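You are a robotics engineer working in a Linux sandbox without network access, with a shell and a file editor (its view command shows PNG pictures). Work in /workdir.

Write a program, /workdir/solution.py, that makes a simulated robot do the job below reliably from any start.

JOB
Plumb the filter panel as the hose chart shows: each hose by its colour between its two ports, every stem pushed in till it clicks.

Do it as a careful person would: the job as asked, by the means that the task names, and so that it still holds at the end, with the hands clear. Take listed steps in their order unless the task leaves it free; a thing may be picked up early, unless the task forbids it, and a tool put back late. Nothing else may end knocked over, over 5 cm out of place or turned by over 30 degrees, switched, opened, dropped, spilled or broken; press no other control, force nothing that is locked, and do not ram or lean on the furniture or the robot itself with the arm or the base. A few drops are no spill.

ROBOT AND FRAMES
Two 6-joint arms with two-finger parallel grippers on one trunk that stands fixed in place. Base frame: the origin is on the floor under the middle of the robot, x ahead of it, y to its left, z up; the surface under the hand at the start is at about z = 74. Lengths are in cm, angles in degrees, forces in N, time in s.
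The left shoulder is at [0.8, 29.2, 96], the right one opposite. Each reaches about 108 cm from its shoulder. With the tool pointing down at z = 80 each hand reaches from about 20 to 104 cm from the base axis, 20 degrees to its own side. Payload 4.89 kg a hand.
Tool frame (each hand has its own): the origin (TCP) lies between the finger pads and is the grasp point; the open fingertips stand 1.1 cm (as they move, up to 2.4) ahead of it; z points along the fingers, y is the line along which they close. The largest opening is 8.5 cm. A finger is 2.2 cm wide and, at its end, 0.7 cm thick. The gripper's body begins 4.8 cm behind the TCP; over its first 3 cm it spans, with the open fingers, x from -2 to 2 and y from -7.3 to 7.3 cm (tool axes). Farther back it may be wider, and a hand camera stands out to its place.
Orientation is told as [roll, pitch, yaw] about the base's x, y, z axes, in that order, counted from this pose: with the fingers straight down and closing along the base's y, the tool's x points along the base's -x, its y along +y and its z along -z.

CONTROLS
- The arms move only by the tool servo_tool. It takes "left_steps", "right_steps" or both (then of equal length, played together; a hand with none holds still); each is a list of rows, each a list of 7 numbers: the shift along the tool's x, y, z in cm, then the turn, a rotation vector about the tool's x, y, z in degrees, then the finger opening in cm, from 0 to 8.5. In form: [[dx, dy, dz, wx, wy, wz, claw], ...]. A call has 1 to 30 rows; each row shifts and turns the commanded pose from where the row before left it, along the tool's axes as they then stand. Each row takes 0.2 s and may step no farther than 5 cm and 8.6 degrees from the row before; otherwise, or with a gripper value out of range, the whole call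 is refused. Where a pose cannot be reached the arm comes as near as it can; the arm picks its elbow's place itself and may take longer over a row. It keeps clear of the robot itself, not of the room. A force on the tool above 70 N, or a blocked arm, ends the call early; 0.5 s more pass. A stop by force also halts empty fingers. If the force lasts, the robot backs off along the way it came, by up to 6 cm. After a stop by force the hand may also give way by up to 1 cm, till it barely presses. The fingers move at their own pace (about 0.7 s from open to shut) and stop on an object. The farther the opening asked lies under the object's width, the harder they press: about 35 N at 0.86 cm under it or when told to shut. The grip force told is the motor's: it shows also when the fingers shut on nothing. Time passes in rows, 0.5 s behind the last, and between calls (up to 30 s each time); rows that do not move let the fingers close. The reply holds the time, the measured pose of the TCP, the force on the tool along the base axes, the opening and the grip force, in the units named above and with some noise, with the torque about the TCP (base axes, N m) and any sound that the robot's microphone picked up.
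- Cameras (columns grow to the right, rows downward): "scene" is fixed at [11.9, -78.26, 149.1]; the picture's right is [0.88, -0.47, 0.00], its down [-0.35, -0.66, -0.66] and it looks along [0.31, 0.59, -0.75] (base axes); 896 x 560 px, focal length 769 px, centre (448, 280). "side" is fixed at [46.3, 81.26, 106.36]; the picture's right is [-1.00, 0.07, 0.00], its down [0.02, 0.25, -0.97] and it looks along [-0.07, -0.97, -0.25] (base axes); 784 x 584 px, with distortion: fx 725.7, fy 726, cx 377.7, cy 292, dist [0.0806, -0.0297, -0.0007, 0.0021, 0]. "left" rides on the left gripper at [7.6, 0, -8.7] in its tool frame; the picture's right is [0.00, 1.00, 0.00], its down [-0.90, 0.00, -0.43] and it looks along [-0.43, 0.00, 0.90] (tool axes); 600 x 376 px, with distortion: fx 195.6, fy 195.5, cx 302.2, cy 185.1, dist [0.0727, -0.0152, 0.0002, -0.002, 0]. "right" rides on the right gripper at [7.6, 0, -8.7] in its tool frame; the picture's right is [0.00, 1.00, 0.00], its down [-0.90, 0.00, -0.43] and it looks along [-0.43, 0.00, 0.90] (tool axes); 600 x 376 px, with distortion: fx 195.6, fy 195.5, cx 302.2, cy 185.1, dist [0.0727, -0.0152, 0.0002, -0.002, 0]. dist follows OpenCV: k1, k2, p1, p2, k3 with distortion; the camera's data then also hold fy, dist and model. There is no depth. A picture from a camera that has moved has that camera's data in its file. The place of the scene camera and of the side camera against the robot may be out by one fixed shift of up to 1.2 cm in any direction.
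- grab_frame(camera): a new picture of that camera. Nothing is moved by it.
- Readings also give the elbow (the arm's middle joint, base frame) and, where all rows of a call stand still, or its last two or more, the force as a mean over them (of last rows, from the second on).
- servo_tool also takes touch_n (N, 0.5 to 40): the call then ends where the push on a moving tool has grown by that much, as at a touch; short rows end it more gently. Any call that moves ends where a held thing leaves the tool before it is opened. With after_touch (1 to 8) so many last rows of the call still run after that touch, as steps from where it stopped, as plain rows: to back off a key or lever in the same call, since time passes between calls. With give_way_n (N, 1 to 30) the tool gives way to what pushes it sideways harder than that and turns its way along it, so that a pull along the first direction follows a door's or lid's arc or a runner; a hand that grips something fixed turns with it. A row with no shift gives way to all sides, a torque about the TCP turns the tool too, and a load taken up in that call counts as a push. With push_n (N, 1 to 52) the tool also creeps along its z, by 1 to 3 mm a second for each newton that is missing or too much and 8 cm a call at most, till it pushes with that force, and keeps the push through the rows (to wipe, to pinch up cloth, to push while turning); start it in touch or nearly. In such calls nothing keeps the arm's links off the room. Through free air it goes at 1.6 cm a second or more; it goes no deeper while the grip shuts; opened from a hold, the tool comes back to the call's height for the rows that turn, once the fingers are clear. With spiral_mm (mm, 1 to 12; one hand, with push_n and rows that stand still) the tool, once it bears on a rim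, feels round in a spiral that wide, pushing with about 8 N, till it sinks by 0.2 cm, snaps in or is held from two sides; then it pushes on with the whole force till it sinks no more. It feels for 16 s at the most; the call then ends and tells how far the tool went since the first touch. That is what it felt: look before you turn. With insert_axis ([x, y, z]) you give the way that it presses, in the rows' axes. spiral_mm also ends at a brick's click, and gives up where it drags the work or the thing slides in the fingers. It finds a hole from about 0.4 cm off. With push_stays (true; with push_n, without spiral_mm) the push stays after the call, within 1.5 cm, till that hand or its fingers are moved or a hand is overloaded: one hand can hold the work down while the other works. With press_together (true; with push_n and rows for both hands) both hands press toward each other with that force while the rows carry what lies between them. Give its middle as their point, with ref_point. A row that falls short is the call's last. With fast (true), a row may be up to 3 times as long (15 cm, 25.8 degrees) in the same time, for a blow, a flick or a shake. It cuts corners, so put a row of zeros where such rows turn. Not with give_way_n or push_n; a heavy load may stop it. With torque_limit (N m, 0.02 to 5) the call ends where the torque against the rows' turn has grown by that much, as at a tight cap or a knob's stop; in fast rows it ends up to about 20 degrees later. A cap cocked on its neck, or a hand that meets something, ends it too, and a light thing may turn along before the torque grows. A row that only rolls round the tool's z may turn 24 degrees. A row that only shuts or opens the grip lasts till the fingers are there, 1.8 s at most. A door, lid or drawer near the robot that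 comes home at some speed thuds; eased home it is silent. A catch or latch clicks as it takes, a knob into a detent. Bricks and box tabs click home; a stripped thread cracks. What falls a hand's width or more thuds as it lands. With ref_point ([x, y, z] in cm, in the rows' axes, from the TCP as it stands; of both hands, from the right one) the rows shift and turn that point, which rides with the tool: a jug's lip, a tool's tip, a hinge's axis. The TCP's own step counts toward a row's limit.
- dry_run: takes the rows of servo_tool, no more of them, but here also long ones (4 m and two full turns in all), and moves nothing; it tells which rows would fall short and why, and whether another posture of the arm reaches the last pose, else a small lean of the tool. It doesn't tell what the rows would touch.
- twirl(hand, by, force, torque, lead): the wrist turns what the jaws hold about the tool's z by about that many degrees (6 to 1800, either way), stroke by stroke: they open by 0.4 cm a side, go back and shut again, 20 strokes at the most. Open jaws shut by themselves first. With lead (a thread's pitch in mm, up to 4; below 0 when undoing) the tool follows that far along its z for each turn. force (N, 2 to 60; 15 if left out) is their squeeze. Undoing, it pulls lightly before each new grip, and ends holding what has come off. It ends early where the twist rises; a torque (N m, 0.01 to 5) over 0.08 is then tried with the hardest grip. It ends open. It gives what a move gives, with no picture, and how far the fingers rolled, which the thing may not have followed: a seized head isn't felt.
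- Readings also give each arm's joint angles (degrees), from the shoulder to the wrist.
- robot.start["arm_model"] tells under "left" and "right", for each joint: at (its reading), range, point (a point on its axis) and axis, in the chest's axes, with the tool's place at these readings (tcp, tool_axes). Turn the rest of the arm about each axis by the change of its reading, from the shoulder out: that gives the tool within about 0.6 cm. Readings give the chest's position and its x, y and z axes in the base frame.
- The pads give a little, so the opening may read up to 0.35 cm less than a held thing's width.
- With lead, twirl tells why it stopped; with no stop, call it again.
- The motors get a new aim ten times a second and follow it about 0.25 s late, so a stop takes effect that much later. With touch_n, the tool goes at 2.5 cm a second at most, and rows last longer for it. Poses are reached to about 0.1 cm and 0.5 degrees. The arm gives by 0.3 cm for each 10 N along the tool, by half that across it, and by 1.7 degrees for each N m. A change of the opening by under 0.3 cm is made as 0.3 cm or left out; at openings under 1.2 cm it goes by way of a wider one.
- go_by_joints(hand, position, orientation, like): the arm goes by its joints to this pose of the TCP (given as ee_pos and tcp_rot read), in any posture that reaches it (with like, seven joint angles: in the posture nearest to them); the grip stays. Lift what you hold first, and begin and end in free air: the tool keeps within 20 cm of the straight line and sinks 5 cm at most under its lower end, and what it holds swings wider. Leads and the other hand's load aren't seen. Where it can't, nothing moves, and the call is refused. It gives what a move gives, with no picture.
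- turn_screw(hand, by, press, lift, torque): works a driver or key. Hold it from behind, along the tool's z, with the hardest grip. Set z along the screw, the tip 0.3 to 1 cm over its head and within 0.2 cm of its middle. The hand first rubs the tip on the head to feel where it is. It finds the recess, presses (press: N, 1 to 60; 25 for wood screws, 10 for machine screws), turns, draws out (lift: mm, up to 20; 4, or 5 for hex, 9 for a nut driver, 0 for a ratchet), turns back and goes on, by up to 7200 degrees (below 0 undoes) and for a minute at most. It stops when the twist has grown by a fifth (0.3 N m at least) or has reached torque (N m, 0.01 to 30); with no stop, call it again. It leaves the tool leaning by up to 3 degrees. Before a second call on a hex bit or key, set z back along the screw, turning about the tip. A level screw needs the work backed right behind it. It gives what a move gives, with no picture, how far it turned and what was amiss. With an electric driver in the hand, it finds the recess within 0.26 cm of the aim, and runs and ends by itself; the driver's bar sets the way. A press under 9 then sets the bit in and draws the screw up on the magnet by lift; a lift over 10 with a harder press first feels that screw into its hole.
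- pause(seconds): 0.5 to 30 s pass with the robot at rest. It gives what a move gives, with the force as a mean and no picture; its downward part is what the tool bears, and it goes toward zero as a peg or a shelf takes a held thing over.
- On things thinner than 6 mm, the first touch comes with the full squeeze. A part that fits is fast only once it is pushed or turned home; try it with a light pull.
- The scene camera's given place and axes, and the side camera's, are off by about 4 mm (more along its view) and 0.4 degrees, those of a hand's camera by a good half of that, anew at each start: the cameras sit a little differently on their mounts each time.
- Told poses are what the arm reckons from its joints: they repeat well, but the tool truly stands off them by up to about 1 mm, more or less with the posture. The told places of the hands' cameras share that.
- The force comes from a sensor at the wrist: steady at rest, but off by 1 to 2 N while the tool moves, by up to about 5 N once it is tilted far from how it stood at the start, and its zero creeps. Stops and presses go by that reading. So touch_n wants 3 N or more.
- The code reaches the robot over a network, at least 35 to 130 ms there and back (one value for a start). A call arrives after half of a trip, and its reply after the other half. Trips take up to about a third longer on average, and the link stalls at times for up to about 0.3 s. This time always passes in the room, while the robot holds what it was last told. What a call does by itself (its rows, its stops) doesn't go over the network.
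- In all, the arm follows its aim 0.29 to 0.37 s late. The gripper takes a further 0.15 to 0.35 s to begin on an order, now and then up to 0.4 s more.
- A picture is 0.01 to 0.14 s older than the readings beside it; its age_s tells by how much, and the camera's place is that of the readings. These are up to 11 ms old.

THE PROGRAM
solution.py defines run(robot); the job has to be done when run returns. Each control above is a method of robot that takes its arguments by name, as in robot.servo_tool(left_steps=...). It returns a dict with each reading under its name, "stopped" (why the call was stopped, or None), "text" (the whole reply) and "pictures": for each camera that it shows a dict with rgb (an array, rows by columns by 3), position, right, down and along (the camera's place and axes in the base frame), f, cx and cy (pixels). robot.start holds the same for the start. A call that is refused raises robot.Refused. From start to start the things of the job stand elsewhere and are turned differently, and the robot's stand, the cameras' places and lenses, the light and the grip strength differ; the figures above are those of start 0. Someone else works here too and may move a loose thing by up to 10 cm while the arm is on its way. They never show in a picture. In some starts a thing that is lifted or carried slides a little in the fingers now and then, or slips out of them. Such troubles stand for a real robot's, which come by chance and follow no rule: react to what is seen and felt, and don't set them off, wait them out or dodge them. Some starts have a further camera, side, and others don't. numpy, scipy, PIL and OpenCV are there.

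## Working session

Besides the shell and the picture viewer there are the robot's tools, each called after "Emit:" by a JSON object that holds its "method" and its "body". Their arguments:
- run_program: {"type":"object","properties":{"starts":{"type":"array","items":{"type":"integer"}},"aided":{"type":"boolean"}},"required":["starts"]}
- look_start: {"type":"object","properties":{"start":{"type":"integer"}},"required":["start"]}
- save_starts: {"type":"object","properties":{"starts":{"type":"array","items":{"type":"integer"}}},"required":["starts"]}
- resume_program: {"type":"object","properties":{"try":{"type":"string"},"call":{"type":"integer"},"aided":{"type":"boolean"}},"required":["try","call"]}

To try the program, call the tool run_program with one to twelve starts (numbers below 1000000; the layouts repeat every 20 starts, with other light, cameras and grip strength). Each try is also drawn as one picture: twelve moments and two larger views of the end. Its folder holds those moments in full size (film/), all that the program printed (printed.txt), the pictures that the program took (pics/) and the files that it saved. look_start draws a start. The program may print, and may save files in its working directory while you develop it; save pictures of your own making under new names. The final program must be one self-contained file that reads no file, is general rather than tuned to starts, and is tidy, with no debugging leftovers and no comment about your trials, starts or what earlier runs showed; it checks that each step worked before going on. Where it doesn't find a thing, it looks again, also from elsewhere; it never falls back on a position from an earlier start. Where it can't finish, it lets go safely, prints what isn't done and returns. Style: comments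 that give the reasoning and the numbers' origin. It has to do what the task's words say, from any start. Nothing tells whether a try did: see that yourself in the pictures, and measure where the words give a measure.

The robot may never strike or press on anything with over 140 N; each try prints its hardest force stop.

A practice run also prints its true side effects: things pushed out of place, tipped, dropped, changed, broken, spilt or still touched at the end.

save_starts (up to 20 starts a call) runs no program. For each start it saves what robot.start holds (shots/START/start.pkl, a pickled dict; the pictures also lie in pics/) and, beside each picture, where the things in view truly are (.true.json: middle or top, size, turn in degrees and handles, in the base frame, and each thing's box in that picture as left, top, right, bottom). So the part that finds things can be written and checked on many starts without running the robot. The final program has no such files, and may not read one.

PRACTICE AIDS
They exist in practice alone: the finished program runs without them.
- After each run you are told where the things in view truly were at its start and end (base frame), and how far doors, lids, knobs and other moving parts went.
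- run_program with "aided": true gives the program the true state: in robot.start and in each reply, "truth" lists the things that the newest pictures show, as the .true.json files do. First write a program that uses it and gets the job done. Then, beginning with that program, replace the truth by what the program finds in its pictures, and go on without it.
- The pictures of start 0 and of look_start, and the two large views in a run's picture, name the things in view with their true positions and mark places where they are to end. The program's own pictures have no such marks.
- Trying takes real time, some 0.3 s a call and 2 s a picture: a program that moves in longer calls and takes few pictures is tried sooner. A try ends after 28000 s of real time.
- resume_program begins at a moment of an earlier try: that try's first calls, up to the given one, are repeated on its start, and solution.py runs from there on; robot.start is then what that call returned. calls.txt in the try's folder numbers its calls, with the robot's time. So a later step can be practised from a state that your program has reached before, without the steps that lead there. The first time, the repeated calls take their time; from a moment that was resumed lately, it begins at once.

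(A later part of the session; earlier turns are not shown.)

```bash
cd /workdir && sed -n 1,330p solution.py
```

```text
"""Plumb the filter panel as its hose chart shows.

Each hose is a springy U with a plug at both ends. One plug is taken off the table and clicked into its port. The
other one then hangs beside it; it is found by the hand camera, taken, and clicked into the second port.
Lengths are in cm, angles in degrees, forces in N, all in the robot's base frame unless a comment says otherwise.
"""
from contextlib import suppress
from dataclasses import dataclass, field, replace
from itertools import combinations, product

import cv2
import numpy as np
from scipy.optimize import least_squares
from scipy.sparse.csgraph import dijkstra
from scipy.spatial import cKDTree
from scipy.spatial.transform import Rotation

# ---------------------------------------------------------------------------------------------------- the equipment
# Panel frame: origin between the pump's ports at the height of the port tops, x toward the chart, y to the left.
# The sizes of the panel and the hoses are measured in calibrated hand-camera pictures.
PORTS = {'FEED': (-5.6, 18), 'SEDIMENT IN': (5.6, 12), 'SEDIMENT OUT': (-5.6, 12), 'CARBON IN': (5.6, 6),
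         'CARBON OUT': (-5.6, 6), 'PUMP IN': (5.6, 0), 'PUMP OUT': (-5.6, 0), 'MEMBRANE IN': (5.6, -6),
         'PURE': (0, -6), 'WASTE': (-5.6, -6), 'METER IN': (5.6, -12), 'METER OUT': (-5.6, -12),
         'TANK': (5.6, -18), 'DRAIN': (-5.6, -18)}
PORT_GRID = np.array([(x, y, 0) for x, y in PORTS.values()], float)
DARK_PORTS = ('TANK', 'DRAIN')          # their tops are dark grey, so shade or glare can hide their bores
PORT_HEIGHT = 7.2                       # port tops above the table
POST_RADIUS = 1.25                      # of the post round each port
CARTRIDGES = [(12, -3.9, 2.1), (6, -3.9, 2.1), (0, -3.9, 2.3), (-6, -3.9, 2.1), (-12, -4.6, 1.4)]       # y, z, radius
PLATE = (10.5, 21.6, 1.0)               # half depth, half width and thickness of the base plate
STOCK_CORNER = (24, -70, -9), (60, -33, 4.5)    # room for the carton behind, from the panel's origin along the base's axes
NOMINAL_TABLE = 74.0                    # from the robot's description; the panel's measured height replaces it

BODY_RADIUS, BODY_LENGTH = 0.7, 2.6     # a plug's coloured body
STEM_RADIUS, STEM_LENGTH = 0.32, 1.6    # its white stem, which goes into the port up to the body
PLUG_LENGTH = BODY_LENGTH + STEM_LENGTH
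CATCH = 1.05                            # so far it slides in freely; the rest takes a push
TUBE_RADIUS, TUBE_LENGTH = 0.3, 28.8
COLOURS = ('red', 'yellow', 'blue', 'black')

UP = np.array([0., 0., 1.])


class Trouble(Exception):
    """A step did not work out; the text says how."""


# ---------------------------------------------------------------------------------------------------------- geometry
FINGERS_DOWN = np.diag([-1., 1., -1.])


def unit(v):
    v = np.asarray(v, float)
    return v / np.maximum(np.linalg.norm(v, axis=-1, keepdims=True), 1e-12)


def heading(degrees):
    """The level unit vector (or vectors) with this azimuth."""
    a = np.radians(degrees)
    return np.stack([np.cos(a), np.sin(a), np.zeros_like(a)], -1)


def azimuth(v):
    v = np.asarray(v)
    return np.degrees(np.arctan2(v[..., 1], v[..., 0]))


def wrapped(degrees):
    return (np.asarray(degrees) + 180) % 360 - 180


def angle_between(a, b):
    return np.degrees(np.arccos(np.clip(np.sum(unit(a) * unit(b), -1), -1, 1)))


def about_z(degrees):
    return Rotation.from_euler('z', degrees, degrees=True).as_matrix()


def tool_axes(angles):
    """Roll, pitch and yaw as the robot tells them -> matrix whose columns are the tool's axes."""
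    return Rotation.from_euler('xyz', angles, degrees=True).as_matrix() @ FINGERS_DOWN


def tool_angles(axes):
    return Rotation.from_matrix(axes @ FINGERS_DOWN).as_euler('xyz', degrees=True)


def pose_with(point, at, angles):
    """The pose (x, y, z, roll, pitch, yaw) in which this point of the tool frame lies at the given place."""
    return np.r_[at - tool_axes(angles) @ point, angles]


def point_of(pose, point):
    return pose[:3] + np.asarray(point) @ tool_axes(pose[3:]).T


def shifted(pose, by):
    return pose + np.r_[by, 0, 0, 0]


def segment_distance(points, a, b):
    along = np.clip((points - a) @ (b - a) / np.sum((b - a) ** 2), 0, 1)
    return np.linalg.norm(points - a - along[..., None] * (b - a), axis=-1)


def box_distance(points, low, high):
    gap = np.maximum(np.asarray(low) - points, points - np.asarray(high))
    return np.linalg.norm(np.maximum(gap, 0), axis=-1) + np.minimum(gap.max(-1), 0)


def first_in_cell(coordinates, count):
    """Marks the first few rows that fall into each unit cell."""
    cells = np.round(coordinates) @ 257. ** np.arange(coordinates.shape[1])
    order = np.argsort(cells, kind='stable')
    marks = np.zeros(len(cells), bool)
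    marks[order] = np.arange(len(cells)) - np.searchsorted(cells[order], cells[order]) < count
    return marks


def climb(score, spreads, rounds):
    """The offsets that maximise score(offsets, round), by cross-entropy search from zero with the given spreads."""
    random = np.random.default_rng(0)
    mean, spread = np.zeros(len(spreads)), np.diag(np.square(spreads))
    for number in range(rounds):
        guesses = random.multivariate_normal(mean, spread, 220)
        best = guesses[np.argsort(score(guesses, number))[-30:]]
        mean, spread = best.mean(0), 0.25 * spread + np.cov(best.T)
    return mean

# ----------------------------------------------------------------------------------------------------------- cameras
CAMERA = np.array([7.6, 0., -8.7])      # the hand camera's place in the tool frame
FINGER_ROW = 210                        # the fingers never reach above this row of its picture
PALM_ROW = 335                          # between them it sees down to this one


class View:
    """One picture with its camera. mount corrects the told place: a shift and a turn in the camera's own axes."""

    def __init__(self, picture, mount, last_row=FINGER_ROW):
        self.picture, self.rgb, self.last_row = picture, picture['rgb'], last_row
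        u, _, vt = np.linalg.svd(np.array([picture['right'], picture['down'], picture['along']], float))
        self.centre = np.array(picture['position'], float) + mount[:3] @ u @ vt
        self.axes = Rotation.from_rotvec(mount[3:]).as_matrix() @ u @ vt
        self.focal = np.array([picture['f'], picture.get('fy', picture['f'])], float)
        self.middle = np.array([picture['cx'], picture['cy']], float)
        self.distortion = np.array(picture.get('dist', np.zeros(5)), float)
        self.maps = {}

    def tint(self, colour):
        """How strongly each pixel shows the colour, scaled so that a hose or stem stands about 1 above the table.

        The hues are differences of channels over the brightest one, which neither shade nor exposure changes much."""
        if colour not in self.maps:
            r, g, b = self.rgb.astype(np.float32).transpose(2, 0, 1)
            top = np.maximum(np.maximum(r, g), b) + 25
            self.maps[colour] = {
                'red': lambda: np.clip((r - g - np.abs(g - b)) / top / 0.5, 0, 1.2),
                'yellow': lambda: np.clip((np.minimum(r, g) - b - np.abs(r - g) / 2) / top / 0.35, 0.1, 1.3),
                'blue': lambda: np.clip((b - r) / top / 0.6, -0.25, 1.2),
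                'black': lambda: -np.log(top) / 0.75,
                'white': lambda: np.log(np.minimum(np.minimum(r, g), b) + 25) / 0.7}[colour]()
        return self.maps[colour]

    def streaks(self, colour):
        """The tint above that of the surroundings, for things up to about 3 cm wide."""
        if ('streaks', colour) not in self.maps:
            tint = cv2.GaussianBlur(self.tint(colour), (0, 0), 0.7)
            self.maps['streaks', colour] = cv2.morphologyEx(tint, cv2.MORPH_TOPHAT, np.ones((19, 19)))
        return self.maps['streaks', colour]

    def shows(self, points):
        """Whether the points lie in the picture, above the fingers."""
        column, row = np.moveaxis(self.pixel(points), -1, 0)
        return (column > 5) & (column < self.rgb.shape[1] - 6) & (row > 5) & (row < self.last_row)

    def pixel(self, points):
        """Column and row of each point. What lies far outside the view is held at the picture's outskirts."""
        q = (np.asarray(points, float) - self.centre) @ self.axes.T
        depth = np.maximum(q[..., 2], 1e-3)
        x, y = np.clip(q[..., 0] / depth, -1.8, 1.8), np.clip(q[..., 1] / depth, -1.2, 1.2)
        k1, k2, p1, p2, k3 = self.distortion
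        r2 = x * x + y * y
        gain = 1 + r2 * (k1 + r2 * (k2 + r2 * k3))
        return np.stack([x * gain + 2 * p1 * x * y + p2 * (r2 + 2 * x * x),
                         y * gain + 2 * p2 * x * y + p1 * (r2 + 2 * y * y)], -1) * self.focal + self.middle

    def sample(self, image, points):
        """The image's values where the points appear."""
        pixels = self.pixel(points).astype(np.float32)
        flat = np.pad(pixels.reshape(-1, 2), ((0, -pixels[..., 0].size % 1024), (0, 0))).reshape(-1, 1024, 2)
        values = cv2.remap(image, flat, None, cv2.INTER_LINEAR, borderMode=cv2.BORDER_REPLICATE)
        return values.reshape(-1, *image.shape[2:])[:pixels[..., 0].size].reshape(pixels.shape[:-1] + image.shape[2:])


def level_grid(middle, half, step):
    """Points on the level plane through middle; the first index runs along x, the second along y."""
    x, y = (np.arange(-round(h / step), round(h / step) + 1) * step for h in half)
    return np.stack(np.broadcast_arrays(x[:, None], y[None, :], 0.), -1) + middle


def camera_pose(target, distance, pitch, yaw):
    """The hand pose that shows the target from this distance, 18 degrees above the picture's middle.

    That is the middle of the part of the picture that the fingers leave free."""
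    return pose_with(CAMERA + distance * np.array([-0.13, 0., 0.99]), target, [0., pitch, yaw])


# -------------------------------------------------------------------------------------------------------------- arms
GIVE = np.array([0.025, 0.025, 0.042])  # cm per N along the tool's axes, measured while pushing a plug


class Arm:
    """One arm with its gripper and camera. A pose is x, y, z, roll, pitch, yaw of the tool."""

    def __init__(self, robot, name):
        self.robot, self.name = robot, name
        self.side = 1 if name == 'left' else -1
        self.rest = np.array([42, 58 * self.side, 112, 0, 0, 0.])   # out of the other arm's way and out of its pictures
        self.mount = np.zeros(6)
        self.reading = robot.start
        self.opening = min(8.5, float(self.read('grip_width')))
        self.sounds = ''
        model, chest = robot.start['arm_model'][name], np.array(robot.start['chest axes'], float)
        used = [i for i, axis in enumerate(model['axis']) if np.any(axis)]
        self.joint_axes = unit(np.array(model['axis'])[used] @ chest)
        self.joint_points = np.array(model['point'])[used] @ chest + robot.start['chest position']
        self.model_joints = np.array(model['at'])[used]
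        self.model_pose = self.pose
        # The joints stop about 5 degrees inside their ranges. The hand would meet the shoulder if the upper arm leant
        # back further, and the arm keeps its posture only if elbow and wrist stay clear of their straight positions.
        self.limits = np.array(model['range'], float)[used] + [7, -7]
        self.limits[1:3, 0], self.limits[4] = (-40, 20), (16, 164)
        tcp, _, points, _ = self.forward(self.inverse(self.rest)[0])
        base, shoulder, elbow, wrist = points[0, :4]
        self.resting_links = [(shoulder, elbow + shoulder - base), (elbow, wrist), (wrist, tcp[0])]

    def read(self, what):
        return np.array(self.reading[f'{self.name}_{what}'], float)

    @property
    def pose(self):
        return np.r_[self.read('ee_pos'), self.read('tcp_rot')]

    def distance(self, pose):
        return np.linalg.norm(self.pose[:3] - pose[:3])

    # ---- kinematics
    def forward(self, joints):
        """For each row of joint angles: TCP, tool axes, and a point on each joint's axis with that axis."""
        turn, shift = np.tile(np.eye(3), (len(joints), 1, 1)), np.zeros((len(joints), 3))
        points, axes = [], []
        for point, axis, angle in zip(self.joint_points, self.joint_axes, np.radians(joints - self.model_joints).T):
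            points.append(turn @ point + shift)
            axes.append(turn @ axis)
            step = Rotation.from_rotvec(axes[-1] * angle[:, None]).as_matrix()
            turn, shift = step @ turn, np.einsum('nij,nj->ni', step, shift - points[-1]) + points[-1]
        return (turn @ self.model_pose[:3] + shift, turn @ tool_axes(self.model_pose[3:]),
                np.stack(points, 1), np.stack(axes, 1))

    def inverse(self, poses):
        """Joint angles for each pose in the arm's usual posture, and whether they were found (damped Newton)."""
        poses = np.atleast_2d(poses)
        goal_axes = tool_axes(poses[:, 3:])
        joints = np.tile(self.model_joints, (len(poses), 1))
        base = self.joint_points[0]
        swing = wrapped(azimuth(poses[:, :3] - 24 * goal_axes[:, :, 2] - base) - azimuth(self.model_pose[:3] - base))
        joints[:, 0] -= self.side * swing
        joints[:, 5] += self.side * (poses[:, 5] - self.model_pose[5] - swing)
        for _ in range(14):
            tcp, axes, points, lines = self.forward(joints)
            error = np.c_[poses[:, :3] - tcp, 30 * Rotation.from_matrix(goal_axes @ axes.transpose(0, 2, 1)).as_rotvec()]
            if np.abs(error).max() < 0.02:
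                break
            jacobian = np.concatenate([np.cross(lines, tcp[:, None] - points), 30 * lines], 2)
            step = np.linalg.solve(jacobian @ jacobian.transpose(0, 2, 1) + np.eye(6), jacobian @ error[..., None])
            joints += np.degrees(step[..., 0] / np.maximum(1, np.abs(step).max(1) / 0.4))
        joints[:, 5] = wrapped(joints[:, 5])
        return joints, np.abs(error).max(1) < 0.1

    # ---- motion
    def servo(self, rows, **options):
        try:
            self.reading = self.robot.servo_tool(**self.steps(rows), **options)
        except self.robot.Refused as refusal:
            raise Trouble(f'the robot refused a move: {refusal}')
        self.sounds += f" {self.reading.get('heard') or ''}"
        return self.reading['stopped']

    def steps(self, rows):
        return {f'{self.name}_steps': [[float(value) for value in row] + [float(self.opening)] for row in rows]}

    def rows(self, path):
        """The rows that lead from the present pose through a path of poses."""
        poses = np.vstack([self.pose, path])
        axes = tool_axes(poses[:, 3:])
        shifts = np.einsum('nji,nj->ni', axes[:-1], np.diff(poses[:, :3], axis=0))
        return np.c_[shifts, Rotation.from_matrix(axes[:-1].transpose(0, 2, 1) @ axes[1:]).as_rotvec(degrees=True)]

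    def gets_through(self, path):
        """Whether the robot's own check, which knows its body, passes a path."""
        rows = self.rows(path[np.unique(np.linspace(0, len(path) - 1, 30).round().astype(int))])
        try:
            return 'fall short' not in self.robot.dry_run(**self.steps(rows))['text']
        except self.robot.Refused:
            return False

    def follow(self, path, **options):
        """Play a path of poses, one for each row. Returns why the robot stopped early, or None."""
        for first in range(0, len(path), 30):
            rows = self.rows(path[first:first + 30])
            rows[:, :3] /= np.maximum(1, np.linalg.norm(rows[:, :3], axis=1, keepdims=True) / 4.95)     # a row's limits
            rows[:, 3:] /= np.maximum(1, np.linalg.norm(rows[:, 3:], axis=1, keepdims=True) / 8.55)
            if stopped := self.servo(rows, **options):
                return stopped
        return None

    def move(self, *poses, pivot=np.zeros(3), step=2., **options):
        """Go through the poses, with the pivot (a point of the tool frame) on straight lines."""
        path = []
        for a, b in zip([self.pose, *poses], poses):
            turn = wrapped(b[3:] - a[3:])
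            swept = np.linalg.norm(turn) + 0.5 * abs(turn[0])
            start, end = point_of(a, pivot), point_of(b, pivot)
            length = np.linalg.norm(end - start) + np.radians(swept) * np.linalg.norm(pivot)
            count = int(np.ceil(max(length / step, swept / 7.5, 1)))
            angles = np.linspace(a[3:], a[3:] + turn, count + 1)[1:]
            path.append(np.c_[np.linspace(start, end, count + 1)[1:] - tool_axes(angles) @ pivot, angles])
        return self.follow(np.vstack(path), **options)
```

Emit:
{"method": "run_program", "body": {"starts": [200,201,204,206,207,210,215,202,203,205,208,209]}}

```text
start 200: the program ran to its end; ended at 855 s after 495 calls; force stops 0; side effects: none; picture: runs/058_start200/film.png
truly, at the start (base frame, cm): red hose middle [33.3, 30.3, 74.4]; red hose plug middle [30.8, 21.5, 74.7], turned 4.0 degrees; red hose plug middle [34.8, 21.3, 74.7], turned 173.0 degrees; yellow hose middle [40.6, 25.2, 74.4]; yellow hose plug middle [38.5, 16.3, 74.7], turned 5.0 degrees; yellow hose plug middle [42.5, 16.3, 74.7], turned 174.0 degrees; yellow hose middle [51.3, 30.3, 74.4]; yellow hose plug middle [47.6, 22.0, 74.7], turned -5.0 degrees; yellow hose plug middle [51.5, 21.2, 74.7], turned 163.0 degrees; yellow hose middle [65.6, 23.6, 74.4]; yellow hose plug middle [65.1, 14.5, 74.7], turned 15.0 degrees; yellow hose plug middle [69.0, 15.2, 74.7], turned -176.0 degrees; blue hose middle [32.4, -48.6, 74.4]; blue hose plug middle [32.4, -39.4, 74.7], turned 7.0 degrees; blue hose plug middle [36.3, -40.3, 74.7], turned 139.0 degrees; blue hose middle [47.0, -49.9, 74.4]
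truly, at the end (base frame, cm): red hose middle [43.9, 4.8, 90.3]; red hose plug middle [49.7, 2.5, 81.7], turned 75.0 degrees; red hose plug middle [38.3, 7.9, 81.7], turned 77.0 degrees; yellow hose middle [45.3, -6.2, 89.4]; yellow hose plug middle [50.2, -9.5, 81.7], turned -26.0 degrees; yellow hose plug middle [38.9, -4.1, 81.7], turned -118.0 degrees; yellow hose middle [44.9, -11.9, 89.7]; yellow hose plug middle [50.5, -15.5, 81.7], turned -133.0 degrees; yellow hose plug middle [39.1, -10.1, 81.7], turned 130.0 degrees; yellow hose middle [44.3, 0.1, 89.7]; yellow hose plug middle [50.0, -3.5, 81.7], turned -135.0 degrees; yellow hose plug middle [38.6, 1.9, 81.7], turned 126.0 degrees; blue hose middle [45.6, -24.4, 90.3]; blue hose plug middle [51.1, -27.5, 81.7], turned 77.0 degrees; blue hose plug middle [39.7, -22.1, 81.7], turned 70.0 degrees; blue hose middle [48.2, -17.8, 89.8]

start 201: the program ran to its end; ended at 1351 s after 852 calls; force stops 0; side effects: none; picture: runs/058_start201/film.png
truly, at the start (base frame, cm): red hose middle [29.6, 20.4, 74.4]; red hose plug middle [32.9, 11.8, 74.7], turned -146.0 degrees; red hose plug middle [36.2, 14.0, 74.7], turned -148.0 degrees; yellow hose middle [45.7, 34.2, 74.4]; yellow hose plug middle [42.4, 25.7, 74.7], turned 10.0 degrees; yellow hose plug middle [46.3, 25.1, 74.7], turned 163.0 degrees; yellow hose middle [56.3, 35.6, 75.1]; yellow hose plug middle [47.7, 32.7, 75.3], turned -74.0 degrees; yellow hose plug middle [49.2, 29.9, 74.7], turned -64.0 degrees; yellow hose middle [59.5, 36.6, 74.7]; yellow hose plug middle [66.7, 32.0, 75.0], turned 35.0 degrees; yellow hose plug middle [65.3, 30.2, 74.7], turned 35.0 degrees; blue hose middle [41.4, -40.3, 74.4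]; blue hose plug middle [38.2, -31.7, 74.7], turned 16.0 degrees; blue hose plug middle [42.1, -31.1, 74.7], turned 75.0 degrees; blue hose middle [48.2, -42.0, 74.4]
truly, at the end (base frame, cm): red hose middle [55.4, 9.9, 90.3]; red hose plug middle [60.7, 6.5, 81.7], turned 64.0 degrees; red hose plug middle [50.5, 14.0, 81.7], turned 63.0 degrees; yellow hose middle [54.9, 5.1, 89.8]; yellow hose plug middle [59.8, 0.5, 81.7], turned -150.0 degrees; yellow hose plug middle [49.6, 8.0, 81.7], turned 111.0 degrees; yellow hose middle [54.9, -1.2, 89.5]; yellow hose plug middle [59.0, -5.4, 81.7], turned -13.0 degrees; yellow hose plug middle [48.8, 2.1, 81.7], turned -131.0 degrees; yellow hose middle [53.1, -7.3, 89.6]; yellow hose plug middle [48.0, -3.9, 81.7], turned -26.0 degrees; yellow hose plug middle [58.1, -11.3, 81.7], turned 38.0 degrees; blue hose middle [51.6, -19.2, 90.3]; blue hose plug middle [56.4, -23.2, 81.7], turned 66.0 degrees; blue hose plug middle [46.3, -15.7, 81.7], turned 59.0 degrees; blue hose middle [55.4, -13.2, 90.0]

start 204: the program ran to its end; ended at 1075 s after 649 calls; force stops 0; side effects: none; picture: runs/058_start204/film.png
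truly, at the start (base frame, cm): red hose middle [40.9, 27.9, 74.4]; red hose plug middle [45.4, 19.9, 74.7], turned 47.0 degrees; red hose plug middle [48.0, 22.3, 74.7], turned -146.0 degrees; yellow hose middle [65.9, 20.2, 75.1]; yellow hose plug middle [60.8, 12.0, 76.2], turned -178.0 degrees; yellow hose plug middle [56.2, 18.8, 74.7], turned 105.0 degrees; yellow hose middle [68.6, 32.5, 74.4]; yellow hose plug middle [62.6, 25.8, 74.7], turned 147.0 degrees; yellow hose plug middle [65.0, 24.2, 74.7], turned -38.0 degrees; yellow hose middle [81.9, 28.5, 74.5]; yellow hose plug middle [80.6, 18.6, 74.8], turned -107.0 degrees; yellow hose plug middle [73.0, 24.0, 74.8], turned -138.0 degrees; blue hose middle [52.0, -42.4, 74.4]; blue hose plug middle [45.3, -36.3, 74.7], turned 34.0 degrees; blue hose plug middle [48.7, -33.7, 74.7], turned 35.0 degrees; blue hose middle [58.6, -42.4, 74.6]
truly, at the end (base frame, cm): red hose middle [60.1, 10.6, 90.3]; red hose plug middle [54.8, 14.1, 81.7], turned -114.0 degrees; red hose plug middle [64.9, 6.5, 81.7], turned -116.0 degrees; yellow hose middle [58.9, 5.2, 89.8]; yellow hose plug middle [53.9, 8.2, 81.7], turned -52.0 degrees; yellow hose plug middle [64.0, 0.6, 81.7], turned 18.0 degrees; yellow hose middle [57.4, -6.6, 89.7]; yellow hose plug middle [62.2, -11.2, 81.7], turned -148.0 degrees; yellow hose plug middle [52.1, -3.7, 81.7], turned 117.0 degrees; yellow hose middle [59.2, -1.2, 89.4]; yellow hose plug middle [53.0, 2.3, 81.7], turned 43.0 degrees; yellow hose plug middle [63.1, -5.3, 81.7], turned 163.0 degrees; blue hose middle [55.6, -18.9, 90.3]; blue hose plug middle [60.4, -23.1, 81.7], turned 63.0 degrees; blue hose plug middle [50.3, -15.5, 81.7], turned 56.0 degrees; blue hose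 middle [59.1, -13.4, 90.5]
yellow hose SEDIMENT OUT - CARBON IN: there is no way to SEDIMENT OUT

start 206: the program ran to its end; ended at 1172 s after 748 calls; force stops 0; side effects: none; picture: runs/058_start206/film.png
truly, at the start (base frame, cm): red hose middle [31.1, 35.1, 74.4]; red hose plug middle [27.1, 26.9, 74.7], turned -7.0 degrees; red hose plug middle [31.0, 25.9, 74.7], turned 162.0 degrees; yellow hose middle [40.4, 35.0, 74.4]; yellow hose plug middle [38.0, 26.2, 74.7], turned 3.0 degrees; yellow hose plug middle [42.0, 26.0, 74.7], turned 172.0 degrees; yellow hose middle [50.2, 33.2, 74.4]; yellow hose plug middle [47.5, 24.5, 74.7], turned 1.0 degrees; yellow hose plug middle [51.4, 24.1, 74.7], turned 169.0 degrees; yellow hose middle [68.2, 29.7, 74.4]; yellow hose plug middle [66.8, 20.7, 74.7], turned 10.0 degrees; yellow hose plug middle [70.8, 20.9, 74.7], turned 178.0 degrees; blue hose middle [37.1, -42.5, 74.4]; blue hose plug middle [31.5, -35.2, 74.7], turned 44.0 degrees; blue hose plug middle [35.1, -33.5, 74.7], turned 178.0 degrees; blue hose middle [44.1, -40.9, 74.4]
truly, at the end (base frame, cm): red hose middle [39.6, 9.5, 90.3]; red hose plug middle [45.8, 8.0, 81.7], turned 86.0 degrees; red hose plug middle [33.6, 11.5, 81.7], turned 74.0 degrees; yellow hose middle [43.3, -6.8, 89.8]; yellow hose plug middle [49.6, -9.6, 81.7], turned -126.0 degrees; yellow hose plug middle [37.4, -6.1, 81.7], turned 112.0 degrees; yellow hose middle [42.9, -1.2, 89.3]; yellow hose plug middle [48.3, -3.7, 81.7], turned -22.0 degrees; yellow hose plug middle [36.2, -0.2, 81.7], turned -117.0 degrees; yellow hose middle [40.8, 4.9, 89.7]; yellow hose plug middle [47.0, 2.2, 81.7], turned -127.0 degrees; yellow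 hose plug middle [34.9, 5.6, 81.7], turned 128.0 degrees; blue hose middle [46.3, -19.1, 90.3]; blue hose plug middle [52.1, -21.3, 81.7], turned 81.0 degrees; blue hose plug middle [39.9, -17.8, 81.7], turned 72.0 degrees; blue hose middle [47.6, -12.5, 89.9]

start 207: the program ran to its end; ended at 864 s after 535 calls; force stops 0; side effects: none; picture: runs/058_start207/film.png
truly, at the start (base frame, cm): red hose middle [48.7, 50.1, 74.4]; red hose plug middle [51.0, 41.3, 74.7], turned 38.0 degrees; red hose plug middle [54.6, 43.1, 74.7], turned 175.0 degrees; yellow hose middle [55.8, 38.3, 74.4]; yellow hose plug middle [51.1, 30.3, 74.7], turned 7.0 degrees; yellow hose plug middle [55.0, 30.7, 74.7], turned -175.0 degrees; yellow hose middle [67.5, 50.0, 74.4]; yellow hose plug middle [65.7, 41.1, 74.7], turned 7.0 degrees; yellow hose plug middle [69.7, 41.2, 74.7], turned 176.0 degrees; yellow hose middle [77.4, 49.8, 74.4]; yellow hose plug middle [78.3, 40.7, 74.7], turned 24.0 degrees; yellow hose plug middle [82.1, 42.0, 74.7], turned -167.0 degrees; blue hose middle [54.7, -20.4, 74.4]; blue hose plug middle [52.5, -11.5, 74.7], turned 20.0 degrees; blue hose plug middle [56.5, -11.4, 74.7], turned 152.0 degrees; blue hose middle [62.2, -25.1, 74.4]
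truly, at the end (base frame, cm): red hose middle [69.5, 26.4, 90.3]; red hose plug middle [63.9, 29.3, 81.7], turned -105.0 degrees; red hose plug middle [75.0, 23.3, 81.7], turned -126.0 degrees; yellow hose middle [67.9, 6.8, 89.3]; yellow hose plug middle [74.9, 5.3, 81.7], turned -145.0 degrees; yellow hose plug middle [63.8, 11.3, 81.7], turned 130.0 degrees; yellow hose middle [70.4, 14.9, 89.3]; yellow hose plug middle [75.0, 11.3, 81.7], turned -22.0 degrees; yellow hose plug middle [63.9, 17.3, 81.7], turned -132.0 degrees; yellow hose middle [70.5, 20.9, 89.4]; yellow hose plug middle [75.0, 17.3, 81.7], turned -6.0 degrees; yellow hose plug middle [63.9, 23.3, 81.7], turned -132.0 degrees; blue hose middle [72.2, 2.6, 90.4]; blue hose plug middle [75.0, -0.7, 81.7], turned 116.0 degrees; blue hose plug middle [69.4, 5.2, 81.7], turned 104.0 degrees; blue hose middle [69.6, -3.4, 90.3]

start 210: the program ran to its end; ended at 1001 s after 610 calls; force stops 0; side effects: none; picture: runs/058_start210/film.png
truly, at the start (base frame, cm): red hose middle [49.6, 29.4, 74.7]; red hose plug middle [45.7, 21.0, 74.7], turned -39.0 degrees; red hose plug middle [42.0, 24.1, 74.8], turned -64.0 degrees; yellow hose middle [54.9, 26.6, 74.4]; yellow hose plug middle [55.4, 17.7, 74.7], turned -169.0 degrees; yellow hose plug middle [57.3, 18.0, 74.7], turned 8.0 degrees; yellow hose middle [61.3, 27.6, 74.4]; yellow hose plug middle [61.6, 18.4, 74.7], turned 21.0 degrees; yellow hose plug middle [65.3, 19.5, 74.7], turned 18.0 degrees; yellow hose middle [73.9, 27.1, 74.4]; yellow hose plug middle [69.7, 19.0, 74.7], turned -9.0 degrees; yellow hose plug middle [73.6, 18.0, 74.7], turned 160.0 degrees; blue hose middle [49.6, -46.4, 74.4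]; blue hose plug middle [47.8, -37.5, 74.7], turned 9.0 degrees; blue hose plug middle [51.8, -37.5, 74.7], turned 168.0 degrees; blue hose middle [56.5, -49.5, 74.5]
truly, at the end (base frame, cm): red hose middle [56.9, 4.5, 90.3]; red hose plug middle [63.0, 3.2, 81.7], turned 93.0 degrees; red hose plug middle [50.9, 6.6, 81.7], turned 96.0 degrees; yellow hose middle [60.6, -11.8, 89.8]; yellow hose plug middle [66.8, -14.4, 81.7], turned -127.0 degrees; yellow hose plug middle [54.7, -11.0, 81.7], turned 125.0 degrees; yellow hose middle [60.1, -6.1, 89.2]; yellow hose plug middle [65.6, -8.6, 81.7], turned -38.0 degrees; yellow hose plug middle [53.4, -5.1, 81.7], turned -120.0 degrees; yellow hose middle [58.9, -0.2, 89.3]; yellow hose plug middle [64.3, -2.7, 81.7], turned -24.0 degrees; yellow hose plug middle [52.2, 0.8, 81.7], turned -119.0 degrees; blue hose middle [64.6, -17.6, 90.4]; blue hose plug middle [68.1, -20.3, 81.7], turned 131.0 degrees; blue hose plug middle [61.4, -15.6, 81.7], turned 122.0 degrees; blue hose middle [63.5, -23.1, 90.2]
yellow hose PUMP OUT - MEMBRANE IN: the left arm has no way back

start 215: the program ran to its end; ended at 837 s after 519 calls; force stops 0; side effects: none; picture: runs/058_start215/film.png
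truly, at the start (base frame, cm): red hose middle [49.1, 26.9, 74.4]; red hose plug middle [48.7, 17.8, 74.7], turned 16.0 degrees; red hose plug middle [52.6, 18.5, 74.7], turned -175.0 degrees; yellow hose middle [60.1, 37.5, 74.4]; yellow hose plug middle [58.9, 28.5, 74.7], turned 11.0 degrees; yellow hose plug middle [62.9, 28.8, 74.7], turned 179.0 degrees; yellow hose middle [68.5, 37.4, 74.4]; yellow hose plug middle [66.8, 28.5, 74.7], turned 8.0 degrees; yellow hose plug middle [70.8, 28.6, 74.7], turned 176.0 degrees; yellow hose middle [84.4, 38.6, 74.4]; yellow hose plug middle [79.5, 30.9, 74.7], turned -14.0 degrees; yellow hose plug middle [83.3, 29.6, 74.7], turned 155.0 degrees; blue hose middle [50.4, -26.4, 74.4]; blue hose plug middle [51.6, -17.6, 74.7], turned -19.0 degrees; blue hose plug middle [53.6, -18.1, 74.7], turned 167.0 degrees; blue hose middle [55.4, -34.7, 74.4]
truly, at the end (base frame, cm): red hose middle [69.4, 16.4, 90.0]; red hose plug middle [62.9, 18.5, 81.7], turned 133.0 degrees; red hose plug middle [74.5, 13.3, 81.7], turned -156.0 degrees; yellow hose middle [70.0, -1.1, 89.7]; yellow hose plug middle [75.8, -4.6, 81.7], turned -133.0 degrees; yellow hose plug middle [64.2, 0.5, 81.7], turned 115.0 degrees; yellow hose middle [70.3, 4.6, 89.3]; yellow hose plug middle [75.3, 1.4, 81.7], turned -38.0 degrees; yellow hose plug middle [63.8, 6.5, 81.7], turned -127.0 degrees; yellow hose middle [70.0, 10.6, 89.3]; yellow hose plug middle [74.9, 7.4, 81.7], turned -27.0 degrees; yellow hose plug middle [63.4, 12.5, 81.7], turned -128.0 degrees; blue hose middle [71.0, -13.6, 90.3]; blue hose plug middle [76.7, -16.6, 81.7], turned 77.0 degrees; blue hose plug middle [65.1, -11.4, 81.7], turned 73.0 degrees; blue hose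 middle [73.7, -7.2, 89.8]

start 202: the program ran to its end; ended at 834 s after 492 calls; force stops 0; side effects: none; picture: runs/058_start202/film.png
truly, at the start (base frame, cm): red hose middle [37.4, 26.3, 74.4]; red hose plug middle [38.7, 17.3, 74.7], turned 28.0 degrees; red hose plug middle [42.5, 18.8, 74.7], turned -163.0 degrees; yellow hose middle [48.0, 25.8, 74.4]; yellow hose plug middle [46.3, 16.8, 74.7], turned 7.0 degrees; yellow hose plug middle [50.2, 16.9, 74.7], turned 176.0 degrees; yellow hose middle [55.5, 29.0, 74.4]; yellow hose plug middle [55.8, 19.8, 74.7], turned 20.0 degrees; yellow hose plug middle [59.7, 20.8, 74.7], turned -171.0 degrees; yellow hose middle [72.3, 25.9, 74.4]; yellow hose plug middle [67.1, 18.4, 74.7], turned -16.0 degrees; yellow hose plug middle [70.8, 16.9, 74.7], turned 152.0 degrees; blue hose middle [35.9, -39.0, 74.4]; blue hose plug middle [36.2, -29.9, 74.7], turned 5.0 degrees; blue hose plug middle [40.1, -30.9, 74.7], turned 139.0 degrees; blue hose middle [53.4, -48.6, 74.4]
truly, at the end (base frame, cm): red hose middle [56.3, 5.5, 90.3]; red hose plug middle [62.1, 3.3, 81.7], turned 81.0 degrees; red hose plug middle [50.6, 8.4, 81.7], turned 77.0 degrees; yellow hose middle [58.0, -5.4, 89.3]; yellow hose plug middle [63.0, -8.7, 81.7], turned -37.0 degrees; yellow hose plug middle [51.5, -3.5, 81.7], turned -127.0 degrees; yellow hose middle [57.7, -11.2, 89.7]; yellow hose plug middle [63.4, -14.7, 81.7], turned -136.0 degrees; yellow hose plug middle [51.9, -9.5, 81.7], turned 132.0 degrees; yellow hose middle [56.8, 0.8, 89.8]; yellow hose plug middle [62.6, -2.7, 81.7], turned -137.0 degrees; yellow hose plug middle [51.0, 2.4, 81.7], turned 120.0 degrees; blue hose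 middle [61.1, -17.0, 89.9]; blue hose plug middle [57.9, -15.1, 81.7], turned -61.0 degrees; blue hose plug middle [63.9, -20.6, 81.7], turned 61.0 degrees; blue hose middle [58.7, -23.7, 90.3]

start 203: the program ran to its end; ended at 849 s after 496 calls; force stops 0; side effects: none; picture: runs/058_start203/film.png
truly, at the start (base frame, cm): red hose middle [37.0, 34.2, 74.4]; red hose plug middle [39.8, 25.5, 74.7], turned 37.0 degrees; red hose plug middle [43.2, 27.6, 74.7], turned -154.0 degrees; yellow hose middle [46.5, 35.0, 74.4]; yellow hose plug middle [48.4, 26.1, 74.7], turned 31.0 degrees; yellow hose plug middle [52.1, 27.8, 74.7], turned -161.0 degrees; yellow hose middle [59.8, 31.4, 74.4]; yellow hose plug middle [57.5, 22.5, 74.7], turned 4.0 degrees; yellow hose plug middle [61.5, 22.4, 74.7], turned 173.0 degrees; yellow hose middle [68.5, 34.4, 74.4]; yellow hose plug middle [66.2, 25.5, 74.7], turned 4.0 degrees; yellow hose plug middle [70.2, 25.4, 74.7], turned 172.0 degrees; blue hose middle [46.8, -39.9, 74.4]; blue hose plug middle [42.3, -31.8, 74.7], turned 177.0 degrees; blue hose plug middle [46.0, -30.9, 74.7], turned -164.0 degrees; blue hose middle [54.4, -44.6, 74.7]
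truly, at the end (base frame, cm): red hose middle [54.3, 11.1, 90.3]; red hose plug middle [60.1, 8.7, 81.7], turned 76.0 degrees; red hose plug middle [48.8, 14.3, 81.7], turned 79.0 degrees; yellow hose middle [55.1, -5.4, 89.7]; yellow hose plug middle [60.8, -9.2, 81.7], turned -129.0 degrees; yellow hose plug middle [49.4, -3.7, 81.7], turned 116.0 degrees; yellow hose middle [55.8, 0.2, 89.3]; yellow hose plug middle [60.6, -3.2, 81.7], turned -20.0 degrees; yellow hose plug middle [49.2, 2.3, 81.7], turned -130.0 degrees; yellow hose middle [54.7, 6.4, 89.7]; yellow hose plug middle [60.3, 2.8, 81.7], turned -139.0 degrees; yellow hose plug middle [49.0, 8.3, 81.7], turned 124.0 degrees; blue hose middle [58.5, -11.5, 89.8]; blue hose plug middle [55.3, -9.5, 81.7], turned -48.0 degrees; blue hose plug middle [61.0, -15.2, 81.7], turned 60.0 degrees; blue hose middle [55.5, -18.8, 90.3]

start 205: the program ran to its end; ended at 1020 s after 607 calls; force stops 0; side effects: none; picture: runs/058_start205/film.png
truly, at the start (base frame, cm): red hose middle [35.6, 29.4, 74.4]; red hose plug middle [38.1, 20.7, 74.7], turned -154.0 degrees; red hose plug middle [41.6, 22.6, 74.7], turned -154.0 degrees; yellow hose middle [49.2, 29.3, 74.4]; yellow hose plug middle [46.1, 20.7, 74.7], turned -1.0 degrees; yellow hose plug middle [50.1, 20.2, 74.7], turned 167.0 degrees; yellow hose middle [70.7, 18.7, 75.0]; yellow hose plug middle [69.0, 10.0, 74.7], turned 0.0 degrees; yellow hose plug middle [73.0, 9.8, 74.7], turned -177.0 degrees; yellow hose middle [70.0, 27.6, 74.4]; yellow hose plug middle [68.9, 18.6, 74.7], turned 9.0 degrees; yellow hose plug middle [72.9, 19.0, 74.7], turned 2.0 degrees; blue hose middle [41.3, -45.3, 74.4]; blue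 hose plug middle [41.2, -36.2, 74.7], turned 8.0 degrees; blue hose plug middle [45.1, -37.0, 74.7], turned 140.0 degrees; blue hose middle [51.4, -46.3, 74.4]
truly, at the end (base frame, cm): red hose middle [51.0, 4.5, 90.3]; red hose plug middle [56.9, 2.3, 81.7], turned 81.0 degrees; red hose plug middle [45.3, 7.3, 81.7], turned 79.0 degrees; yellow hose middle [51.6, -0.2, 89.8]; yellow hose plug middle [57.4, -3.7, 81.7], turned -135.0 degrees; yellow hose plug middle [45.8, 1.3, 81.7], turned 112.0 degrees; yellow hose middle [52.7, -11.4, 89.5]; yellow hose plug middle [58.4, -15.7, 81.7], turned -121.0 degrees; yellow hose plug middle [46.8, -10.6, 81.7], turned 127.0 degrees; yellow hose middle [52.9, -6.5, 89.4]; yellow hose plug middle [57.9, -9.7, 81.7], turned -19.0 degrees; yellow hose plug middle [46.3, -4.6, 81.7], turned -124.0 degrees; blue hose middle [53.7, -24.7, 90.3]; blue hose plug middle [59.3, -27.6, 81.7], turned 80.0 degrees; blue hose plug middle [47.8, -22.6, 81.7], turned 73.0 degrees; blue hose middle [56.1, -18.0, 89.9]

start 208: the program ran to its end; ended at 910 s after 516 calls; force stops 0; side effects: none; picture: runs/058_start208/film.png
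truly, at the start (base frame, cm): red hose middle [41.2, 40.9, 74.4]; red hose plug middle [38.7, 32.2, 74.7], turned 3.0 degrees; red hose plug middle [42.7, 31.9, 74.7], turned 172.0 degrees; yellow hose middle [47.6, 41.0, 74.4]; yellow hose plug middle [46.2, 32.0, 74.7], turned 10.0 degrees; yellow hose plug middle [50.2, 32.2, 74.7], turned 178.0 degrees; yellow hose middle [58.2, 41.7, 74.4]; yellow hose plug middle [54.9, 33.2, 74.7], turned -1.0 degrees; yellow hose plug middle [58.4, 32.7, 74.7], turned 56.0 degrees; yellow hose middle [72.3, 44.8, 74.5]; yellow hose plug middle [73.4, 35.6, 74.8], turned -94.0 degrees; yellow hose plug middle [67.9, 36.6, 74.8], turned -97.0 degrees; blue hose middle [43.2, -30.6, 74.4]; blue hose plug middle [41.4, -21.7, 74.7], turned 18.0 degrees; blue hose plug middle [45.4, -21.7, 74.7], turned 150.0 degrees; blue hose middle [50.4, -34.1, 74.4]
truly, at the end (base frame, cm): red hose middle [53.3, 19.8, 90.3]; red hose plug middle [47.5, 22.3, 81.7], turned -117.0 degrees; red hose plug middle [58.7, 16.5, 81.7], turned -100.0 degrees; yellow hose middle [54.3, 8.1, 89.4]; yellow hose plug middle [59.0, 4.5, 81.7], turned -15.0 degrees; yellow hose plug middle [47.7, 10.3, 81.7], turned -130.0 degrees; yellow hose middle [53.5, 2.4, 89.8]; yellow hose plug middle [59.1, -1.4, 81.7], turned -143.0 degrees; yellow hose plug middle [47.8, 4.3, 81.7], turned 101.0 degrees; yellow hose middle [53.0, 14.5, 89.6]; yellow hose plug middle [47.6, 16.3, 81.7], turned -54.0 degrees; yellow hose plug middle [58.8, 10.6, 81.7], turned 51.0 degrees; blue hose middle [56.6, -3.6, 89.9]; blue hose plug middle [53.5, -1.6, 81.7], turned -70.0 degrees; blue hose plug middle [59.2, -7.4, 81.7], turned 59.0 degrees; blue hose middle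 [54.2, -9.4, 90.2]

start 209: the program ran to its end; ended at 819 s after 500 calls; force stops 0; side effects: none; picture: runs/058_start209/film.png
truly, at the start (base frame, cm): red hose middle [42.8, 45.8, 74.4]; red hose plug middle [43.2, 36.7, 74.7], turned 22.0 degrees; red hose plug middle [47.1, 37.8, 74.7], turned -169.0 degrees; yellow hose middle [54.0, 45.8, 74.4]; yellow hose plug middle [52.7, 36.8, 74.7], turned 10.0 degrees; yellow hose plug middle [56.6, 37.0, 74.7], turned 178.0 degrees; yellow hose middle [64.5, 43.5, 74.4]; yellow hose plug middle [62.5, 34.6, 74.7], turned 6.0 degrees; yellow hose plug middle [66.5, 34.6, 74.7], turned 174.0 degrees; yellow hose middle [85.5, 33.0, 74.4]; yellow hose plug middle [81.2, 25.0, 74.7], turned -10.0 degrees; yellow hose plug middle [85.0, 23.8, 74.7], turned 158.0 degrees; blue hose middle [41.8, -30.5, 74.4]; blue hose plug middle [42.6, -21.4, 74.7], turned 1.0 degrees; blue hose plug middle [46.5, -22.6, 74.7], turned 133.0 degrees; blue hose middle [55.8, -30.6, 74.4]
truly, at the end (base frame, cm): red hose middle [66.0, 19.8, 90.3]; red hose plug middle [60.8, 23.3, 81.7], turned -113.0 degrees; red hose plug middle [71.0, 15.9, 81.7], turned -127.0 degrees; yellow hose middle [65.3, 14.4, 89.7]; yellow hose plug middle [70.2, 10.0, 81.7], turned -148.0 degrees; yellow hose plug middle [60.0, 17.3, 81.7], turned 128.0 degrees; yellow hose middle [63.7, 2.7, 89.7]; yellow hose plug middle [68.7, -1.9, 81.7], turned -145.0 degrees; yellow hose plug middle [58.4, 5.4, 81.7], turned 111.0 degrees; yellow hose middle [65.3, 8.3, 89.3]; yellow hose plug middle [69.4, 4.0, 81.7], turned -31.0 degrees; yellow hose plug middle [59.2, 11.4, 81.7], turned -140.0 degrees; blue hose middle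 [62.2, -9.6, 90.0]; blue hose plug middle [56.8, -6.4, 81.7], turned -86.0 degrees; blue hose plug middle [67.1, -13.8, 81.7], turned -8.0 degrees; blue hose middle [65.9, -3.7, 89.9]
```

```bash
cd /workdir/dev && python ends.py 058_start200 058_start201 058_start204 058_start206 058_start207 058_start210 058_start215 058_start202 058_start203 058_start205 058_start208 058_start209; for d in ../runs/058_start*; do echo "$d: clicks $(grep -oi click $d/calls.txt | wc -l)"; cat $d/printed.txt; done; head -5 ../runs/058_start200/calls.txt; ls ../runs/058_start200
```

```text
058_start200 r 29 4 -0.13 -0.07 -0.16 +0.11 -0.22 -0.06 -0.12 -0.06 -0.03 -0.30 -0.15 -0.12 -0.24 -0.21
058_start201 r 26 4 +0.05 -0.22 -0.11 -0.07 -0.18 -0.29 -0.06 +0.02 -0.01 -0.37 -0.17 -0.16 -0.22 -0.21
058_start204 r 29 4 -0.17 -0.10 -0.25 -0.11 -0.24 -0.06 -0.05 +0.02 -0.25 -0.37 -0.24 -0.06 -0.22 -0.34
058_start206 r 29 4 -0.12 -0.12 -0.12 -0.10 -0.19 +0.11 -0.08 -0.01 +0.05 -0.36 -0.11 -0.07 -0.25 -0.22
058_start207 r 30 3 -0.14 -0.00 -0.09 -0.06 -0.15 -0.04 -0.08 -0.06 +0.02 -0.27 -0.06 -0.18 -0.14 -0.16
058_start210 r 27 4 -0.07 -0.09 -0.04 -0.04 -0.26 -0.08 -0.06 -0.11 -0.08 -0.23 -0.19 -0.13 -0.20 -0.05
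058_start215 r 25 4 -0.03 +0.01 -0.03 -0.23 -0.22 -0.14 -0.11 -0.02 +0.13 -0.34 -0.10 -0.02 -0.23 -0.30
058_start202 r 29 4 -0.23 -0.15 -0.18 -0.01 -0.30 -0.14 -0.16 -0.20 -0.02 -0.40 -0.21 -0.15 -0.26 -0.24
058_start203 r 29 4 -0.08 -0.13 +0.04 -0.15 -0.24 -0.02 +0.04 -0.02 +0.06 -0.26 -0.12 -0.09 -0.25 -0.17
058_start205 r 30 7 -0.07 -0.11 -0.27 +0.03 -0.21 -0.06 -0.07 +0.02 +0.09 -0.36 -0.12 -0.03 -0.25 -0.12
058_start208 r 29 4 -0.12 -0.18 -0.09 -0.35 -0.12 -0.06 -0.04 -0.08 +0.09 -0.25 -0.19 -0.02 -0.23 -0.10
058_start209 r 26 4 +0.06 -0.26 -0.03 -0.03 -0.16 -0.08 -0.11 -0.09 -0.11 -0.39 -0.16 -0.13 -0.23 -0.29
../runs/058_start200: clicks 0
../runs/058_start201: clicks 0
../runs/058_start202: clicks 0
../runs/058_start203: clicks 0
../runs/058_start204: clicks 0
yellow hose SEDIMENT OUT - CARBON IN: there is no way to SEDIMENT OUT
../runs/058_start205: clicks 0
../runs/058_start206: clicks 0
../runs/058_start207: clicks 0
../runs/058_start208: clicks 0
../runs/058_start209: clicks 0
../runs/058_start210: clicks 0
yellow hose PUMP OUT - MEMBRANE IN: the left arm has no way back
../runs/058_start215: clicks 0
1 0.1 s dry_run
2 4.5 s servo_tool
3 4.6 s dry_run
4 7.5 s servo_tool
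5 7.8 s grab_frame
calls.txt
film
film.png
pics
printed.txt
solution.py
```

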